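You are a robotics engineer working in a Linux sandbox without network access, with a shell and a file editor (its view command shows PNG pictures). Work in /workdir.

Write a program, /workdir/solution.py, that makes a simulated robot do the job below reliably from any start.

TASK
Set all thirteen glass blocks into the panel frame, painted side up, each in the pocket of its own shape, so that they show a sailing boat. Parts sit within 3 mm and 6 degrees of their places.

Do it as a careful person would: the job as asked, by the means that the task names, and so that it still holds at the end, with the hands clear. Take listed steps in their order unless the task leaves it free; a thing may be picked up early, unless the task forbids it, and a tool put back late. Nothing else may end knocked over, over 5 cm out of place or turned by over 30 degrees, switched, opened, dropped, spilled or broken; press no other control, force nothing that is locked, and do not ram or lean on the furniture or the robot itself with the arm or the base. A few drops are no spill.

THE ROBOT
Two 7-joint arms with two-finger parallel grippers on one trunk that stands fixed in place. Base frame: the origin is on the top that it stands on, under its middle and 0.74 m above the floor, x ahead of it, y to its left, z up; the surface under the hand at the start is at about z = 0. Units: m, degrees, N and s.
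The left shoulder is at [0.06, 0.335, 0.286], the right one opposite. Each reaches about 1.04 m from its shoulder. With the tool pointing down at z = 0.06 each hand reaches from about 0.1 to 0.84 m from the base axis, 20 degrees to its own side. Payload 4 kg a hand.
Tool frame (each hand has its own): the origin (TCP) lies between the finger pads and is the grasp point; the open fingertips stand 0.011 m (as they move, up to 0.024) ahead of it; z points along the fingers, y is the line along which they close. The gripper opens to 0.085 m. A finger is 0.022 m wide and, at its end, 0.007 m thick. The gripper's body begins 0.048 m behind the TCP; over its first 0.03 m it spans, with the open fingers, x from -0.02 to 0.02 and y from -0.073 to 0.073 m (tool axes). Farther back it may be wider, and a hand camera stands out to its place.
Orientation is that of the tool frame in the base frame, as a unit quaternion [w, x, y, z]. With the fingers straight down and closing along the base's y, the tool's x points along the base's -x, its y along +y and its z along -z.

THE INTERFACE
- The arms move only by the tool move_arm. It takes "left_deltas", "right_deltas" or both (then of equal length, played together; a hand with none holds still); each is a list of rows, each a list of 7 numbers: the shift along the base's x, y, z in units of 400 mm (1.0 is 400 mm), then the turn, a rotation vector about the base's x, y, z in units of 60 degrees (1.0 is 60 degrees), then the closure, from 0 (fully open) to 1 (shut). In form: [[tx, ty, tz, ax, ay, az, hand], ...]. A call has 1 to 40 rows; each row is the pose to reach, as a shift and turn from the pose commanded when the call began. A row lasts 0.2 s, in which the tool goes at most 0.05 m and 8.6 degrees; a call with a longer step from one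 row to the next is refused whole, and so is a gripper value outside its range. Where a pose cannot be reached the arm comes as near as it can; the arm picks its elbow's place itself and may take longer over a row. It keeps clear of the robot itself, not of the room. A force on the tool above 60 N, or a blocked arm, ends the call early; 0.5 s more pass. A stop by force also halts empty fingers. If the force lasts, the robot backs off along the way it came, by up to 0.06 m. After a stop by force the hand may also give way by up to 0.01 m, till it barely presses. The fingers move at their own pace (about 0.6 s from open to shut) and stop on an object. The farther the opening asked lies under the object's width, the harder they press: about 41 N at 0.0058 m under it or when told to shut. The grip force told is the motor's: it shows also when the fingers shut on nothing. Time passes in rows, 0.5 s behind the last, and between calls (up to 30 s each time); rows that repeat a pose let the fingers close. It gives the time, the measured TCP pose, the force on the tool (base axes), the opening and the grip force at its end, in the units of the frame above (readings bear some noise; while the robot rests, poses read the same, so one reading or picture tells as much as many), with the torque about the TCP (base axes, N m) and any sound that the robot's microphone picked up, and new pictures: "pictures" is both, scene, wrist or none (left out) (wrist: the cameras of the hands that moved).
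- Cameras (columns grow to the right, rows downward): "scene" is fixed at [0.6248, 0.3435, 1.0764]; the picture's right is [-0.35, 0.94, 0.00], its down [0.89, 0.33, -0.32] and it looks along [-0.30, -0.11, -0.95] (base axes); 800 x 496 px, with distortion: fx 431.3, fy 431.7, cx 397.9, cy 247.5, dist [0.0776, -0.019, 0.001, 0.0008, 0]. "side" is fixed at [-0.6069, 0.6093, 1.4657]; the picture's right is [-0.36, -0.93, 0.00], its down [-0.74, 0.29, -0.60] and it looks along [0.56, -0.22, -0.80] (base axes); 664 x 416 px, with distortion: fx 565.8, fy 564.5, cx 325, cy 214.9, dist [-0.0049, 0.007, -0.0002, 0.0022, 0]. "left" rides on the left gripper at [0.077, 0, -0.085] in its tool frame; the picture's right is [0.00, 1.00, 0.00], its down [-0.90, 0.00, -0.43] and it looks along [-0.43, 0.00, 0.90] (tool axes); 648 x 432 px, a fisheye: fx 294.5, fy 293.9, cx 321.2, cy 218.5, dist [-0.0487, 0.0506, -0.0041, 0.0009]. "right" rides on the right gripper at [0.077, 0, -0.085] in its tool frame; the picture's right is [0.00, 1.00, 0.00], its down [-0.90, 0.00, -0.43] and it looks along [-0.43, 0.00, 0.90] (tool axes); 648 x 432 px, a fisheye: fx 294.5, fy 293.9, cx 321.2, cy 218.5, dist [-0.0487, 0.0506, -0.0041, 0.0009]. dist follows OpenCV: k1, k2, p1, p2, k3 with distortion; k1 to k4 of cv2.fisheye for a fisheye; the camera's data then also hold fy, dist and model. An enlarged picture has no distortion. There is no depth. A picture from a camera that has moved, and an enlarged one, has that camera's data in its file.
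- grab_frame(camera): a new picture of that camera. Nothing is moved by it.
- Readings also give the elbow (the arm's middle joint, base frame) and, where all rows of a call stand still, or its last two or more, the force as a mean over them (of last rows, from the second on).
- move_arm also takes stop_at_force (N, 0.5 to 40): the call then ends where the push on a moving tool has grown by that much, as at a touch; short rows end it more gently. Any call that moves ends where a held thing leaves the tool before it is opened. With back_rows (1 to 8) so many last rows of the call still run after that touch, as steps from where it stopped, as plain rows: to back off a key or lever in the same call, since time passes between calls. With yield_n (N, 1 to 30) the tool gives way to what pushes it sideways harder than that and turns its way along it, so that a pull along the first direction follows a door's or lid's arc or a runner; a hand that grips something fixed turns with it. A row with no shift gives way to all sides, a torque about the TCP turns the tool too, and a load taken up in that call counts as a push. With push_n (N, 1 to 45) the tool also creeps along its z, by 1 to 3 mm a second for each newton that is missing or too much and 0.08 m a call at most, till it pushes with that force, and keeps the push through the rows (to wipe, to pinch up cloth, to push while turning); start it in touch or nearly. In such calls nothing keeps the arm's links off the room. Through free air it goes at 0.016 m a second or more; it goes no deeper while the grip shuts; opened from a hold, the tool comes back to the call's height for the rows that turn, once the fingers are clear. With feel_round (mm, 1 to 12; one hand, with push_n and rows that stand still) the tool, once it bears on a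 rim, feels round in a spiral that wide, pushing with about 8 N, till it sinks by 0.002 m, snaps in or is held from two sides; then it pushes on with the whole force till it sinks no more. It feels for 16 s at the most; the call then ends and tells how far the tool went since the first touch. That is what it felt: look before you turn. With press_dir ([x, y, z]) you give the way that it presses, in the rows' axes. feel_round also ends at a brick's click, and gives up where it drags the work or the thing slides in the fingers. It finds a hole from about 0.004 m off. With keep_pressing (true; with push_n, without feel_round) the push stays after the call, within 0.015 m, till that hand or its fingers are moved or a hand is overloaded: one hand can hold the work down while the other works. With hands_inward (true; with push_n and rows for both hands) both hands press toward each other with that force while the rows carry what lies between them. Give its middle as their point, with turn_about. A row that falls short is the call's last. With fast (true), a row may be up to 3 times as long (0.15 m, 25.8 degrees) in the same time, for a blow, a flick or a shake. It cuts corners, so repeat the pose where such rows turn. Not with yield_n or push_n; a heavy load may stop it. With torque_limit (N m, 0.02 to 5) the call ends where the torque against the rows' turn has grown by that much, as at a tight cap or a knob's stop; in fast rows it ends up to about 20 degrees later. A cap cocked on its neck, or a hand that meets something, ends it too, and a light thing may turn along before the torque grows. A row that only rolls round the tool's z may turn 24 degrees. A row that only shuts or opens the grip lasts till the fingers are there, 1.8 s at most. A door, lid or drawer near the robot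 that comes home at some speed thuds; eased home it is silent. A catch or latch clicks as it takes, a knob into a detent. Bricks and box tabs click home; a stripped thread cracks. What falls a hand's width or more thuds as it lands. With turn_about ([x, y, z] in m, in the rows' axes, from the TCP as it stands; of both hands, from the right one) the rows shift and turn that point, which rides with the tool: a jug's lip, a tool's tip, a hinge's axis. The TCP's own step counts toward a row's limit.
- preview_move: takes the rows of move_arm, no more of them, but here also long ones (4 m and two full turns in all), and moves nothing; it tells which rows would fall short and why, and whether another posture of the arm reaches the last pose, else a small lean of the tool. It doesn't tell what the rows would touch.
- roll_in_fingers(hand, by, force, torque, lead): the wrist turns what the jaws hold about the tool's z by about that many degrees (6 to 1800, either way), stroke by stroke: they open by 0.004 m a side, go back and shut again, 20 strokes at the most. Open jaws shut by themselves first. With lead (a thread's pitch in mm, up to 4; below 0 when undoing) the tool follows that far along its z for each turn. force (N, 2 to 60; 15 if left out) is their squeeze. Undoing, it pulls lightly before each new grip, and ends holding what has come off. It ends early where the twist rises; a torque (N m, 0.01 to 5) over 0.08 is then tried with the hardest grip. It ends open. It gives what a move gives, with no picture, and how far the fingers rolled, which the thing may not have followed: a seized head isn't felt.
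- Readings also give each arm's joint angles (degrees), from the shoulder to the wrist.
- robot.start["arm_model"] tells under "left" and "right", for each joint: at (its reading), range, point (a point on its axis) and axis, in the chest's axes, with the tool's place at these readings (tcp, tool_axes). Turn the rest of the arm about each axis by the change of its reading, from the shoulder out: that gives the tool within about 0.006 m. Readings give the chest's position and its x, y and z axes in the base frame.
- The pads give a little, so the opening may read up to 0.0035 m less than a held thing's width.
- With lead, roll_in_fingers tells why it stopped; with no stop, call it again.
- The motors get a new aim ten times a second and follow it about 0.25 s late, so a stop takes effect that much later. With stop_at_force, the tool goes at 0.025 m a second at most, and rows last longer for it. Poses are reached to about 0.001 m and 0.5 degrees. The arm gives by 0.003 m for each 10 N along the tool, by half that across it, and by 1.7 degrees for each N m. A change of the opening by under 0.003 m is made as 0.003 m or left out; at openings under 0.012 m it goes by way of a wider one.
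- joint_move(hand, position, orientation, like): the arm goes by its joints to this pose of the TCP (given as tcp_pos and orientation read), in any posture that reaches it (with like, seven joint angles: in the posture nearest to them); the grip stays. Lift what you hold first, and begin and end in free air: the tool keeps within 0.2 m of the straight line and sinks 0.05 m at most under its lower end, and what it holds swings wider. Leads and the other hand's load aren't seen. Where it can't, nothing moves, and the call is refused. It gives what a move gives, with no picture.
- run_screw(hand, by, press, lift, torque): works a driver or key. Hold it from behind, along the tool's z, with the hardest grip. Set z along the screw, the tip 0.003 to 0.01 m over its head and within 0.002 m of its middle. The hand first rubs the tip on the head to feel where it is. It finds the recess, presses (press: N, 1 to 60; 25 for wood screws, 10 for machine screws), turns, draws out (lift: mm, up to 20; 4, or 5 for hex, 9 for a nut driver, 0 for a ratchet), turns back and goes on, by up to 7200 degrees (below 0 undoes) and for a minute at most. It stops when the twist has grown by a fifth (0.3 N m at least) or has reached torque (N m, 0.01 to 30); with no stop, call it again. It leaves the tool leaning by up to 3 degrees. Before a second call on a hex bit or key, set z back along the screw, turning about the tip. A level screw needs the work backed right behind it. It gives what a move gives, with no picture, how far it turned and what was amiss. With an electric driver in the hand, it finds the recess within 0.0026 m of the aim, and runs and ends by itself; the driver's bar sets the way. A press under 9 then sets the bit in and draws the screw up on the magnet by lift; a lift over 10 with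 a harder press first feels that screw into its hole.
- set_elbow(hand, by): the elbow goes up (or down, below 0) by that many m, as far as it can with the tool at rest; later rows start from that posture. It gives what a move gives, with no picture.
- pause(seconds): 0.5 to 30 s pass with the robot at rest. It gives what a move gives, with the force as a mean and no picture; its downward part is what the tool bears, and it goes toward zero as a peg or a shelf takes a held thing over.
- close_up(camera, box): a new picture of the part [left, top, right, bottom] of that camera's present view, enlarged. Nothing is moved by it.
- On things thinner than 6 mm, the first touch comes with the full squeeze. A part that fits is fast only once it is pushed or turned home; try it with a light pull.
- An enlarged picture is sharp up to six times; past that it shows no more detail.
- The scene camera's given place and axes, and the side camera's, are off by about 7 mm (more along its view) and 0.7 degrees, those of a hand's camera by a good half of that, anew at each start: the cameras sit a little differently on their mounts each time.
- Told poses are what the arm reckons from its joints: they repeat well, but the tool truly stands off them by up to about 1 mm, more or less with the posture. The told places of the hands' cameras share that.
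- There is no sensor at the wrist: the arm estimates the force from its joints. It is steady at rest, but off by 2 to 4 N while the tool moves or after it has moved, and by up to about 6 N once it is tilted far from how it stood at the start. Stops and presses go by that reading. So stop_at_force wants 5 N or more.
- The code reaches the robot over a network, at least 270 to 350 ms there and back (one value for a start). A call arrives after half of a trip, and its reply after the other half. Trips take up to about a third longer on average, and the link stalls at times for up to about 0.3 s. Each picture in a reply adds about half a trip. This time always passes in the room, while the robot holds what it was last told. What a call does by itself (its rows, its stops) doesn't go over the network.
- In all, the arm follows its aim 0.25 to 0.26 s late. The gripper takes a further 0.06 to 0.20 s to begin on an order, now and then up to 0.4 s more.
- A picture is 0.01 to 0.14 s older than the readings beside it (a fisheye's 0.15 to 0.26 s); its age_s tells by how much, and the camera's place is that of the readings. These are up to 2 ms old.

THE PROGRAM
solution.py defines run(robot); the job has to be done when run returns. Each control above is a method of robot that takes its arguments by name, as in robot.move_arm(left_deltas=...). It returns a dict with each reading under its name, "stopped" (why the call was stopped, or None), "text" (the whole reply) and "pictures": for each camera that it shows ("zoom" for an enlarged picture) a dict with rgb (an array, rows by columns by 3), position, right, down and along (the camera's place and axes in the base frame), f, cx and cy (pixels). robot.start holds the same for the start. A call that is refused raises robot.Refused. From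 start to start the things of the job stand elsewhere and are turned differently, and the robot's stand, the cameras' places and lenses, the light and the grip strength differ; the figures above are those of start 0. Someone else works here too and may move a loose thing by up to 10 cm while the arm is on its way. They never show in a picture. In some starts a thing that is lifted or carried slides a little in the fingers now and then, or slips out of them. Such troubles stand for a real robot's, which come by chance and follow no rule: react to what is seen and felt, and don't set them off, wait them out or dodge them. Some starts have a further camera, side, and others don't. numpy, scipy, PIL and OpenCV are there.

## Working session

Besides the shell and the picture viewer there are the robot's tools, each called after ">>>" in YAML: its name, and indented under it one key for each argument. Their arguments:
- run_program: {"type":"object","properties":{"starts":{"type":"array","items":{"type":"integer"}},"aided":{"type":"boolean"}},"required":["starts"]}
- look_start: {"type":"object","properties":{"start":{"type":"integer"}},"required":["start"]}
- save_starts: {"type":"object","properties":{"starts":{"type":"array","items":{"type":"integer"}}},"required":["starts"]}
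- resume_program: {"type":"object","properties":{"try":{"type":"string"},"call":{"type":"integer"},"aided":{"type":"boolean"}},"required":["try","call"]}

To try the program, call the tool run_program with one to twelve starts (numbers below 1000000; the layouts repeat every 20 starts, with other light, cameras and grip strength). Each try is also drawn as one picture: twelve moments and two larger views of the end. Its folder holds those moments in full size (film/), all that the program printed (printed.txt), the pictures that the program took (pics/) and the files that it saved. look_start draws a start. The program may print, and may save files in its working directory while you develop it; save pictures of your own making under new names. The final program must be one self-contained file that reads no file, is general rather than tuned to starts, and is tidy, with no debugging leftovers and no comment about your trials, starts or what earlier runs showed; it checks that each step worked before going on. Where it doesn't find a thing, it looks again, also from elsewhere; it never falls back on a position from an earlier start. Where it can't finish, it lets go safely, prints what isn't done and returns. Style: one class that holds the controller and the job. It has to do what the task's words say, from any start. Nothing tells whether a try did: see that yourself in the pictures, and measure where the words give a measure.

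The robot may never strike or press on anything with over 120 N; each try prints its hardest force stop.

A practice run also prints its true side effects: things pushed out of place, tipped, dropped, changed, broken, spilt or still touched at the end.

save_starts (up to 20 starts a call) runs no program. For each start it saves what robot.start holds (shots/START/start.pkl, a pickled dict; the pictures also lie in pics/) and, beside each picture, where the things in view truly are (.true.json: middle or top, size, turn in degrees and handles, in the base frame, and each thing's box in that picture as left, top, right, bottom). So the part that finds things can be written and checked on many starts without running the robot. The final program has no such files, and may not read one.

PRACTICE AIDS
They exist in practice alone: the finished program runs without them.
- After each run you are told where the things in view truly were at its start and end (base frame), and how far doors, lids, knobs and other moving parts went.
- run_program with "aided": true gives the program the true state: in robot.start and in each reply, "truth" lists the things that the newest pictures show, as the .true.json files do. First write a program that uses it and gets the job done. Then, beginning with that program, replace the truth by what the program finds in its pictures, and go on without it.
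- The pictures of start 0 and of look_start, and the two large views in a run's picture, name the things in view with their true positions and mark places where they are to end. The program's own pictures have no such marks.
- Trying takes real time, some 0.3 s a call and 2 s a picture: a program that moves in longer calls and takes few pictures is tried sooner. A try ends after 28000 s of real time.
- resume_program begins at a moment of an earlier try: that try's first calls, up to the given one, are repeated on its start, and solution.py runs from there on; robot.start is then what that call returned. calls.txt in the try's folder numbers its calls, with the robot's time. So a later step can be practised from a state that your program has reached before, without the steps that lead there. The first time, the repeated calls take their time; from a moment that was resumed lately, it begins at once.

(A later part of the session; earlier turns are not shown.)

>>> run_program:
  starts: [100,101,102,103,104,105,106,107,108,109]

```text
start 100: the program ran to its end; ended at 1351 s after 511 calls; force stops 0; side effects: none; picture: runs/018_start100/film.png
truly, at the start (base frame, m): panel frame middle [0.417, 0.171, 0.008], turned -134.0 degrees; blue glass block middle [0.477, -0.067, 0.011], turned 86.0 degrees; teal glass block middle [0.352, 0.38, 0.011], turned 7.0 degrees; blue glass block middle [0.268, 0.073, 0.011], turned 65.0 degrees; teal glass block middle [0.546, 0.482, 0.011], turned -129.0 degrees; red glass block middle [0.67, 0.065, 0.011], turned -114.0 degrees; green glass block middle [0.146, 0.202, 0.011], turned 149.0 degrees; blue glass block middle [0.553, 0.035, 0.011], turned -4.0 degrees; white glass block middle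 [0.35, -0.163, 0.011], turned -129.0 degrees; orange glass block middle [0.508, 0.59, 0.011], turned -12.0 degrees; blue glass block middle [0.373, -0.021, 0.011], turned 70.0 degrees; blue glass block middle [0.161, -0.008, 0.011], turned 154.0 degrees; cream glass block middle [0.743, 0.275, 0.011], turned -58.0 degrees; yellow glass block middle [0.562, 0.35, 0.011], turned 105.0 degrees
truly, at the end (base frame, m): panel frame middle [0.417, 0.171, 0.008], turned -134.0 degrees; blue glass block middle [0.409, 0.274, 0.018], turned -134.0 degrees; teal glass block middle [0.363, 0.227, 0.018], turned -134.0 degrees; blue glass block middle [0.268, 0.073, 0.011], turned 65.0 degrees; teal glass block middle [0.445, 0.249, 0.018], turned -134.0 degrees; red glass block middle [0.394, 0.196, 0.018], turned -134.0 degrees; green glass block middle [0.149, 0.208, 0.011], turned 150.0 degrees; blue glass block middle [0.483, 0.213, 0.018], turned -134.0 degrees; white glass block middle [0.451, 0.179, 0.018], turned -134.0 degrees; orange glass block middle [0.408, 0.136, 0.018], turned -134.0 degrees; blue glass block middle [0.378, 0.105, 0.018], turned -134.0 degrees; blue glass block middle [0.516, 0.168, 0.018], turned -135.0 degrees; cream glass block middle [0.48, 0.132, 0.018], turned -134.0 degrees; yellow glass block middle [0.43, 0.079, 0.018], turned 46.0 degrees
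Not done: these blocks are not in their pockets: blue, green.
calls 510 views 191 robot time 1351 real 1308 cpu 289

start 101: the program ran to its end; ended at 573 s after 258 calls; force stops 0; side effects: none; picture: runs/018_start101/film.png
truly, at the start (base frame, m): panel frame middle [0.31, 0.07, 0.008], turned -90.0 degrees; blue glass block middle [0.496, -0.017, 0.011], turned -73.0 degrees; teal glass block middle [0.374, 0.426, 0.011], turned 84.0 degrees; blue glass block middle [0.195, -0.121, 0.011], turned 8.0 degrees; teal glass block middle [0.178, 0.471, 0.011], turned 171.0 degrees; red glass block middle [0.511, 0.202, 0.011], turned 172.0 degrees; green glass block middle [0.298, -0.16, 0.011], turned -40.0 degrees; blue glass block middle [0.447, 0.324, 0.011], turned -155.0 degrees; white glass block middle [0.504, -0.093, 0.011], turned 1.0 degrees; orange glass block middle [0.083, 0.105, 0.011], turned -10.0 degrees; blue glass block middle [0.069, -0.115, 0.011], turned -125.0 degrees; blue glass block middle [0.333, -0.281, 0.011], turned -89.0 degrees; cream glass block middle [0.345, 0.283, 0.011], turned -59.0 degrees; yellow glass block middle [0.513, 0.103, 0.011], turned 33.0 degrees
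truly, at the end (base frame, m): panel frame middle [0.31, 0.07, 0.008], turned -90.0 degrees; blue glass block middle [0.232, 0.138, 0.018], turned -90.0 degrees; teal glass block middle [0.233, 0.072, 0.018], turned -90.0 degrees; blue glass block middle [0.232, 0.003, 0.018], turned -90.0 degrees; teal glass block middle [0.276, 0.146, 0.018], turned -90.0 degrees; red glass block middle [0.276, 0.072, 0.018], turned -90.0 degrees; green glass block middle [0.276, -0.002, 0.018], turned -91.0 degrees; blue glass block middle [0.328, 0.146, 0.018], turned -90.0 degrees; white glass block middle [0.329, 0.099, 0.018], turned -90.0 degrees; orange glass block middle [0.329, 0.039, 0.018], turned -89.0 degrees; blue glass block middle [0.328, -0.005, 0.018], turned -90.0 degrees; blue glass block middle [0.383, 0.136, 0.018], turned -89.0 degrees; cream glass block middle [0.383, 0.086, 0.018], turned -90.0 degrees; yellow glass block middle [0.383, 0.013, 0.018], turned 90.0 degrees
All thirteen blocks sit in their pockets.
calls 258 views 61 robot time 573 real 499 cpu 26

start 102: the program ran to its end; ended at 540 s after 258 calls; force stops 0; side effects: none; picture: runs/018_start102/film.png
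truly, at the start (base frame, m): panel frame middle [0.32, -0.015, 0.008], turned -89.0 degrees; blue glass block middle [0.463, -0.191, 0.011], turned -67.0 degrees; teal glass block middle [0.025, 0.243, 0.011], turned -8.0 degrees; blue glass block middle [0.357, -0.251, 0.011], turned 2.0 degrees; teal glass block middle [0.393, 0.25, 0.011], turned 82.0 degrees; red glass block middle [0.572, 0.069, 0.011], turned 83.0 degrees; green glass block middle [0.536, -0.33, 0.011], turned -78.0 degrees; blue glass block middle [0.275, 0.305, 0.011], turned -18.0 degrees; white glass block middle [0.181, -0.266, 0.011], turned -112.0 degrees; orange glass block middle [0.216, 0.187, 0.011], turned -52.0 degrees; blue glass block middle [0.16, -0.144, 0.011], turned -117.0 degrees; blue glass block middle [0.485, -0.071, 0.011], turned -159.0 degrees; cream glass block middle [0.117, 0.085, 0.011], turned 93.0 degrees; yellow glass block middle [0.497, 0.261, 0.011], turned 142.0 degrees
truly, at the end (base frame, m): panel frame middle [0.32, -0.015, 0.008], turned -89.0 degrees; blue glass block middle [0.241, 0.052, 0.018], turned -88.0 degrees; teal glass block middle [0.243, -0.013, 0.018], turned -89.0 degrees; blue glass block middle [0.244, -0.084, 0.018], turned -88.0 degrees; teal glass block middle [0.285, 0.06, 0.018], turned -89.0 degrees; red glass block middle [0.286, -0.012, 0.018], turned -89.0 degrees; green glass block middle [0.288, -0.087, 0.018], turned -89.0 degrees; blue glass block middle [0.337, 0.061, 0.018], turned -89.0 degrees; white glass block middle [0.338, 0.015, 0.018], turned -89.0 degrees; orange glass block middle [0.339, -0.046, 0.018], turned -89.0 degrees; blue glass block middle [0.34, -0.089, 0.018], turned -89.0 degrees; blue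 glass block middle [0.392, 0.053, 0.018], turned -89.0 degrees; cream glass block middle [0.393, 0.002, 0.018], turned -88.0 degrees; yellow glass block middle [0.395, -0.07, 0.018], turned 91.0 degrees
The red block slipped out of the fingers.
All thirteen blocks sit in their pockets.
calls 258 views 61 robot time 540 real 470 cpu 12

start 103: the program ran to its end; ended at 497 s after 232 calls; force stops 0; side effects: none; picture: runs/018_start103/film.png
truly, at the start (base frame, m): panel frame middle [0.31, 0.07, 0.008], turned -90.0 degrees; blue glass block middle [0.375, -0.199, 0.011], turned -78.0 degrees; teal glass block middle [0.105, -0.004, 0.011], turned 79.0 degrees; blue glass block middle [0.483, -0.225, 0.011], turned 51.0 degrees; teal glass block middle [0.54, 0.027, 0.011], turned -54.0 degrees; red glass block middle [0.548, 0.192, 0.011], turned -25.0 degrees; green glass block middle [0.16, -0.11, 0.011], turned -131.0 degrees; blue glass block middle [0.123, 0.091, 0.011], turned 20.0 degrees; white glass block middle [0.498, -0.082, 0.011], turned -138.0 degrees; orange glass block middle [0.42, 0.249, 0.011], turned 128.0 degrees; blue glass block middle [0.469, 0.043, 0.011], turned -3.0 degrees; blue glass block middle [0.241, -0.233, 0.011], turned 95.0 degrees; cream glass block middle [0.572, 0.309, 0.011], turned -164.0 degrees; yellow glass block middle [0.2, 0.308, 0.011], turned 105.0 degrees
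truly, at the end (base frame, m): panel frame middle [0.31, 0.07, 0.008], turned -90.0 degrees; blue glass block middle [0.232, 0.138, 0.018], turned -90.0 degrees; teal glass block middle [0.232, 0.072, 0.018], turned -90.0 degrees; blue glass block middle [0.231, 0.003, 0.018], turned -90.0 degrees; teal glass block middle [0.277, 0.146, 0.018], turned -90.0 degrees; red glass block middle [0.276, 0.072, 0.018], turned -90.0 degrees; green glass block middle [0.277, -0.001, 0.018], turned -90.0 degrees; blue glass block middle [0.328, 0.146, 0.018], turned -90.0 degrees; white glass block middle [0.327, 0.1, 0.018], turned -90.0 degrees; orange glass block middle [0.328, 0.038, 0.018], turned -90.0 degrees; blue glass block middle [0.328, -0.005, 0.018], turned -90.0 degrees; blue glass block middle [0.383, 0.136, 0.018], turned -89.0 degrees; cream glass block middle [0.383, 0.086, 0.018], turned -90.0 degrees; yellow glass block middle [0.383, 0.013, 0.018], turned 90.0 degrees
All thirteen blocks sit in their pockets.
calls 232 views 56 robot time 497 real 418 cpu 12

start 104: the program ran to its end; ended at 488 s after 231 calls; force stops 0; side effects: none; picture: runs/018_start104/film.png
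truly, at the start (base frame, m): panel frame middle [0.493, 0.014, 0.008], turned -97.0 degrees; blue glass block middle [0.494, -0.173, 0.011], turned -170.0 degrees; teal glass block middle [0.336, 0.28, 0.011], turned -60.0 degrees; blue glass block middle [0.316, -0.054, 0.011], turned -7.0 degrees; teal glass block middle [0.054, 0.141, 0.011], turned -117.0 degrees; red glass block middle [0.438, 0.251, 0.011], turned -107.0 degrees; green glass block middle [0.141, -0.034, 0.011], turned 98.0 degrees; blue glass block middle [0.299, 0.1, 0.011], turned 111.0 degrees; white glass block middle [0.141, -0.184, 0.011], turned 153.0 degrees; orange glass block middle [0.437, 0.361, 0.011], turned -37.0 degrees; blue glass block middle [0.184, 0.071, 0.011], turned 50.0 degrees; blue glass block middle [0.315, -0.174, 0.011], turned -32.0 degrees; cream glass block middle [0.523, 0.215, 0.011], turned 129.0 degrees; yellow glass block middle [0.209, 0.339, 0.011], turned -8.0 degrees
truly, at the end (base frame, m): panel frame middle [0.493, 0.014, 0.008], turned -97.0 degrees; blue glass block middle [0.424, 0.093, 0.018], turned -97.0 degrees; teal glass block middle [0.416, 0.028, 0.018], turned -97.0 degrees; blue glass block middle [0.407, -0.042, 0.018], turned -98.0 degrees; teal glass block middle [0.469, 0.094, 0.018], turned -97.0 degrees; red glass block middle [0.459, 0.021, 0.018], turned -97.0 degrees; green glass block middle [0.45, -0.052, 0.018], turned -97.0 degrees; blue glass block middle [0.52, 0.087, 0.018], turned -97.0 degrees; white glass block middle [0.514, 0.041, 0.018], turned -96.0 degrees; orange glass block middle [0.506, -0.02, 0.018], turned -97.0 degrees; blue glass block middle [0.501, -0.062, 0.018], turned -97.0 degrees; blue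 glass block middle [0.574, 0.071, 0.018], turned -97.0 degrees; cream glass block middle [0.567, 0.02, 0.018], turned -97.0 degrees; yellow glass block middle [0.558, -0.051, 0.018], turned -98.0 degrees
All thirteen blocks sit in their pockets.
calls 231 views 56 robot time 488 real 460 cpu 10

start 105: the program ran to its end; ended at 590 s after 255 calls; force stops 0; side effects: none; picture: runs/018_start105/film.png
truly, at the start (base frame, m): panel frame middle [0.206, -0.027, 0.008], turned -67.0 degrees; blue glass block middle [0.419, -0.215, 0.011], turned -48.0 degrees; teal glass block middle [0.323, 0.169, 0.011], turned -92.0 degrees; blue glass block middle [0.492, -0.279, 0.011], turned 89.0 degrees; teal glass block middle [0.468, 0.154, 0.011], turned -170.0 degrees; red glass block middle [0.476, -0.091, 0.011], turned 66.0 degrees; green glass block middle [0.167, -0.236, 0.011], turned -152.0 degrees; blue glass block middle [0.263, 0.319, 0.011], turned 89.0 degrees; white glass block middle [0.33, -0.35, 0.011], turned 125.0 degrees; orange glass block middle [0.068, 0.179, 0.011], turned -116.0 degrees; blue glass block middle [0.433, 0.064, 0.011], turned 156.0 degrees; blue glass block middle [0.585, -0.209, 0.011], turned 100.0 degrees; cream glass block middle [0.409, 0.231, 0.011], turned 42.0 degrees; yellow glass block middle [0.538, 0.297, 0.011], turned 81.0 degrees
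truly, at the end (base frame, m): panel frame middle [0.206, -0.027, 0.008], turned -67.0 degrees; blue glass block middle [0.107, 0.006, 0.018], turned -67.0 degrees; teal glass block middle [0.133, -0.055, 0.018], turned -67.0 degrees; blue glass block middle [0.16, -0.12, 0.018], turned -67.0 degrees; teal glass block middle [0.146, 0.03, 0.018], turned -67.0 degrees; red glass block middle [0.174, -0.039, 0.018], turned -67.0 degrees; green glass block middle [0.203, -0.106, 0.018], turned -67.0 degrees; blue glass block middle [0.193, 0.049, 0.018], turned -67.0 degrees; white glass block middle [0.211, 0.007, 0.018], turned -67.0 degrees; orange glass block middle [0.235, -0.049, 0.018], turned -67.0 degrees; blue glass block middle [0.252, -0.089, 0.018], turned -67.0 degrees; blue glass block middle [0.247, 0.062, 0.018], turned -67.0 degrees; cream glass block middle [0.267, 0.015, 0.018], turned -67.0 degrees; yellow glass block middle [0.295, -0.052, 0.018], turned 113.0 degrees
All thirteen blocks sit in their pockets.
calls 255 views 56 robot time 590 real 535 cpu 21

start 106: the program ran to its end; ended at 541 s after 261 calls; force stops 0; side effects: none; picture: runs/018_start106/film.png
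truly, at the start (base frame, m): panel frame middle [0.401, -0.017, 0.008], turned 0.0 degrees; blue glass block middle [0.127, -0.149, 0.011], turned 73.0 degrees; teal glass block middle [0.163, -0.031, 0.011], turned 82.0 degrees; blue glass block middle [0.059, -0.23, 0.011], turned 7.0 degrees; teal glass block middle [0.485, 0.284, 0.011], turned -177.0 degrees; red glass block middle [0.317, 0.174, 0.011], turned 10.0 degrees; green glass block middle [0.39, -0.232, 0.011], turned -58.0 degrees; blue glass block middle [0.047, 0.217, 0.011], turned 18.0 degrees; white glass block middle [0.246, -0.228, 0.011], turned -45.0 degrees; orange glass block middle [0.138, 0.122, 0.011], turned -74.0 degrees; blue glass block middle [0.396, -0.325, 0.011], turned -127.0 degrees; blue glass block middle [0.258, -0.314, 0.011], turned -34.0 degrees; cream glass block middle [0.206, 0.148, 0.011], turned -62.0 degrees; yellow glass block middle [0.303, 0.331, 0.011], turned 25.0 degrees
truly, at the end (base frame, m): panel frame middle [0.401, -0.017, 0.008], turned 0.0 degrees; blue glass block middle [0.333, -0.095, 0.018], turned 0.0 degrees; teal glass block middle [0.4, -0.094, 0.018], turned 1.0 degrees; blue glass block middle [0.469, -0.095, 0.018], turned 0.0 degrees; teal glass block middle [0.327, -0.051, 0.018], turned 0.0 degrees; red glass block middle [0.399, -0.05, 0.018], turned 0.0 degrees; green glass block middle [0.473, -0.051, 0.018], turned 1.0 degrees; blue glass block middle [0.326, 0.001, 0.018], turned 0.0 degrees; white glass block middle [0.372, 0.002, 0.018], turned 0.0 degrees; orange glass block middle [0.433, 0.002, 0.018], turned 1.0 degrees; blue glass block middle [0.477, 0.001, 0.018], turned 0.0 degrees; blue glass block middle [0.335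, 0.056, 0.018], turned 0.0 degrees; cream glass block middle [0.385, 0.056, 0.018], turned 0.0 degrees; yellow glass block middle [0.458, 0.057, 0.018], turned 1.0 degrees
All thirteen blocks sit in their pockets.
calls 261 views 60 robot time 541 real 465 cpu 14

start 107: the program ran to its end; ended at 480 s after 233 calls; force stops 0; side effects: none; picture: runs/018_start107/film.png
truly, at the start (base frame, m): panel frame middle [0.31, 0.07, 0.008], turned -90.0 degrees; blue glass block middle [0.369, -0.194, 0.011], turned 118.0 degrees; teal glass block middle [0.512, 0.314, 0.011], turned -142.0 degrees; blue glass block middle [0.135, -0.219, 0.011], turned 17.0 degrees; teal glass block middle [0.192, 0.403, 0.011], turned 69.0 degrees; red glass block middle [0.487, 0.117, 0.011], turned 46.0 degrees; green glass block middle [0.236, -0.132, 0.011], turned 173.0 degrees; blue glass block middle [0.279, 0.348, 0.011], turned 39.0 degrees; white glass block middle [0.547, -0.1, 0.011], turned 74.0 degrees; orange glass block middle [0.176, 0.231, 0.011], turned -156.0 degrees; blue glass block middle [0.04, -0.141, 0.011], turned 13.0 degrees; blue glass block middle [0.473, -0.037, 0.011], turned 71.0 degrees; cream glass block middle [0.306, 0.259, 0.011], turned 149.0 degrees; yellow glass block middle [0.107, 0.04, 0.011], turned 6.0 degrees
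truly, at the end (base frame, m): panel frame middle [0.31, 0.07, 0.008], turned -90.0 degrees; blue glass block middle [0.232, 0.139, 0.018], turned -90.0 degrees; teal glass block middle [0.232, 0.073, 0.018], turned -90.0 degrees; blue glass block middle [0.232, 0.002, 0.018], turned -90.0 degrees; teal glass block middle [0.276, 0.146, 0.018], turned -90.0 degrees; red glass block middle [0.276, 0.072, 0.018], turned -90.0 degrees; green glass block middle [0.276, -0.001, 0.018], turned -90.0 degrees; blue glass block middle [0.328, 0.145, 0.018], turned -90.0 degrees; white glass block middle [0.328, 0.1, 0.018], turned -90.0 degrees; orange glass block middle [0.328, 0.038, 0.018], turned -90.0 degrees; blue glass block middle [0.328, -0.005, 0.018], turned -90.0 degrees; blue glass block middle [0.384, 0.136, 0.018], turned -90.0 degrees; cream glass block middle [0.383, 0.086, 0.018], turned -90.0 degrees; yellow glass block middle [0.383, 0.013, 0.018], turned -90.0 degrees
All thirteen blocks sit in their pockets.
calls 233 views 58 robot time 480 real 455 cpu 10

start 108: the program ran to its end; ended at 535 s after 246 calls; force stops 0; side effects: none; picture: runs/018_start108/film.png
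truly, at the start (base frame, m): panel frame middle [0.323, -0.126, 0.008], turned -91.0 degrees; blue glass block middle [0.59, -0.084, 0.011], turned 72.0 degrees; teal glass block middle [0.171, 0.098, 0.011], turned -49.0 degrees; blue glass block middle [0.249, -0.302, 0.011], turned -81.0 degrees; teal glass block middle [0.17, -0.048, 0.011], turned -109.0 degrees; red glass block middle [0.396, 0.081, 0.011], turned 152.0 degrees; green glass block middle [0.118, -0.219, 0.011], turned 139.0 degrees; blue glass block middle [0.529, -0.205, 0.011], turned -115.0 degrees; white glass block middle [0.484, -0.323, 0.011], turned 113.0 degrees; orange glass block middle [0.323, 0.184, 0.011], turned -159.0 degrees; blue glass block middle [0.251, -0.393, 0.011], turned 74.0 degrees; blue glass block middle [0.34, -0.33, 0.011], turned -4.0 degrees; cream glass block middle [0.222, 0.226, 0.011], turned 25.0 degrees; yellow glass block middle [0.461, 0.193, 0.011], turned 20.0 degrees
truly, at the end (base frame, m): panel frame middle [0.323, -0.126, 0.008], turned -91.0 degrees; blue glass block middle [0.246, -0.057, 0.018], turned -91.0 degrees; teal glass block middle [0.245, -0.123, 0.018], turned -91.0 degrees; blue glass block middle [0.244, -0.193, 0.018], turned -91.0 degrees; teal glass block middle [0.29, -0.05, 0.018], turned -90.0 degrees; red glass block middle [0.289, -0.123, 0.018], turned -90.0 degrees; green glass block middle [0.288, -0.198, 0.018], turned -91.0 degrees; blue glass block middle [0.342, -0.051, 0.018], turned -91.0 degrees; white glass block middle [0.341, -0.097, 0.018], turned -91.0 degrees; orange glass block middle [0.341, -0.159, 0.018], turned -90.0 degrees; blue glass block middle [0.34, -0.203, 0.018], turned -91.0 degrees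; blue glass block middle [0.397, -0.061, 0.018], turned -91.0 degrees; cream glass block middle [0.396, -0.112, 0.018], turned -91.0 degrees; yellow glass block middle [0.395, -0.184, 0.018], turned 90.0 degrees
The teal block slipped out of the fingers.
The yellow block slipped out of the fingers.
All thirteen blocks sit in their pockets.
calls 246 views 59 robot time 535 real 495 cpu 24

start 109: the program ran to its end; ended at 587 s after 270 calls; force stops 0; side effects: none; picture: runs/018_start109/film.png
truly, at the start (base frame, m): panel frame middle [0.375, 0.29, 0.008], turned -135.0 degrees; blue glass block middle [0.184, 0.188, 0.011], turned -64.0 degrees; teal glass block middle [0.604, 0.463, 0.011], turned 70.0 degrees; blue glass block middle [0.274, 0.423, 0.011], turned -154.0 degrees; teal glass block middle [0.615, 0.15, 0.011], turned -52.0 degrees; red glass block middle [0.648, 0.21, 0.011], turned 124.0 degrees; green glass block middle [0.206, 0.091, 0.011], turned 147.0 degrees; blue glass block middle [0.525, 0.397, 0.011], turned 36.0 degrees; white glass block middle [0.366, -0.073, 0.011], turned 13.0 degrees; orange glass block middle [0.604, 0.312, 0.011], turned -90.0 degrees; blue glass block middle [0.527, 0.091, 0.011], turned -39.0 degrees; blue glass block middle [0.291, 0.138, 0.011], turned -16.0 degrees; cream glass block middle [0.517, 0.199, 0.011], turned 95.0 degrees; yellow glass block middle [0.473, 0.524, 0.011], turned 176.0 degrees
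truly, at the end (base frame, m): panel frame middle [0.375, 0.29, 0.008], turned -135.0 degrees; blue glass block middle [0.368, 0.393, 0.018], turned -135.0 degrees; teal glass block middle [0.321, 0.346, 0.018], turned -135.0 degrees; blue glass block middle [0.273, 0.298, 0.018], turned -135.0 degrees; teal glass block middle [0.404, 0.368, 0.018], turned -135.0 degrees; red glass block middle [0.353, 0.315, 0.018], turned -135.0 degrees; green glass block middle [0.301, 0.264, 0.018], turned -135.0 degrees; blue glass block middle [0.441, 0.33, 0.018], turned -135.0 degrees; white glass block middle [0.408, 0.298, 0.018], turned -135.0 degrees; orange glass block middle [0.365, 0.255, 0.018], turned -135.0 degrees; blue glass block middle [0.334, 0.224, 0.018], turned -135.0 degrees; blue glass block middle [0.474, 0.285, 0.018], turned -135.0 degrees; cream glass block middle [0.438, 0.25, 0.018], turned -135.0 degrees; yellow glass block middle [0.386, 0.198, 0.018], turned -135.0 degrees
The blue block slipped out of the fingers.
The green block slipped out of the fingers.
All thirteen blocks sit in their pockets.
calls 270 views 64 robot time 587 real 505 cpu 12
```

```bash
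cd /workdir/dev; python3 story.py 018_start100 | head -150
```

```text
28 T navy l[0,0,0,0] g038 c0.49  flat SEATED 
50 T teal l[0,180,-8,0] g022 c1.67  flat SEATED 
64 T blue r[0,180,0,0] g052 c0.59  look(blue) tumbled@29 !look_for 
 search blue 
77 T blue r[0,0,0,0] g031 c0.55  look(blue) tumbled@35 flat 
85 T blue r[0,180,8,0] g051 c0.81  look(blue) tumbled@39 flat 
93 T blue r[0,180,-8,0] g051 c0.97  look(blue) tumbled@43 !look_for 
101 T left sky r[0,0,0,0] g041 c0.43  look(left sky) tumbled@47 flat 
110 T left sky l[0,180,0,0] g050 c0.50  flat 
115 T left sky l[0,180,0,0] g050 c0.29  flat SEATED 
128 T white l[0,180,0,0] g050 c0.24  flat SEATED 
142 T orange l[0,180,0,0] g049 c0.38  flat SEATED 
156 T right sky l[0,0,0,0] g047 c0.39  flat SEATED 
170 T pale blue l[0,0,0,0] g033 c0.45  flat SEATED 
183 T cream l[0,0,0,0] g045 c0.51  flat SEATED 
197 T yellow l[0,180,0,0] g053 c0.36  flat SEATED 
210 T aqua l[0,0,0,0] g051 c0.31  flat SEATED 
223 T red l[0,0,0,0] g039 c0.41  flat SEATED 
237 T green r[0,0,-8,0] g040 c1.22  look(green) tumbled@79 flat 
252 T green r[0,0,0,0] g030 c0.56  flat !fit_held@81 !fit_held@85 !fit_held@89 !fit_held@93 !fit_held@94 !fit_held@98 !fit_held@99 !fit_held@103 !insert STOP( stopped in row 4 (right han) look(green) tumbled@107 !look_for 
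 search green 
308 T blue r[0,0,8,0] g048 c0.99  look(blue) flat 
321 T blue r[0,0,-8,0] g051 c1.10  flat STOP( stopped in row 2 (right han) !take flat 
333 T blue r[0,0,0,0] g036 c0.99  look(blue) tumbled@118 flat 
342 T blue r[0,180,0,0] g052 c1.01  look(blue) tumbled@122 !look_for 
350 T green r[0,0,-8,0] g035 c1.67  look(green) tumbled@126 flat 
363 T green r[0,180,16,0] g028 c1.75  look(green) tumbled@130 !look_for 
 search green !travel !travel !travel !travel !travel look(green) tumbled@167 !look_for look(green) !stand_back !travel !stand_back !travel !stand_back !travel !stand_back !travel !stand_back !travel !stand_back !travel !stand_back !travel tumbled@170 !look_for look(green) tumbled@173 look(green) tumbled@176 !look_for !look_for look(green) tumbled@179 look(green) tumbled@182 !look_for !look_for look(green) tumbled@185 !look_for !search 
 check_panel 
```

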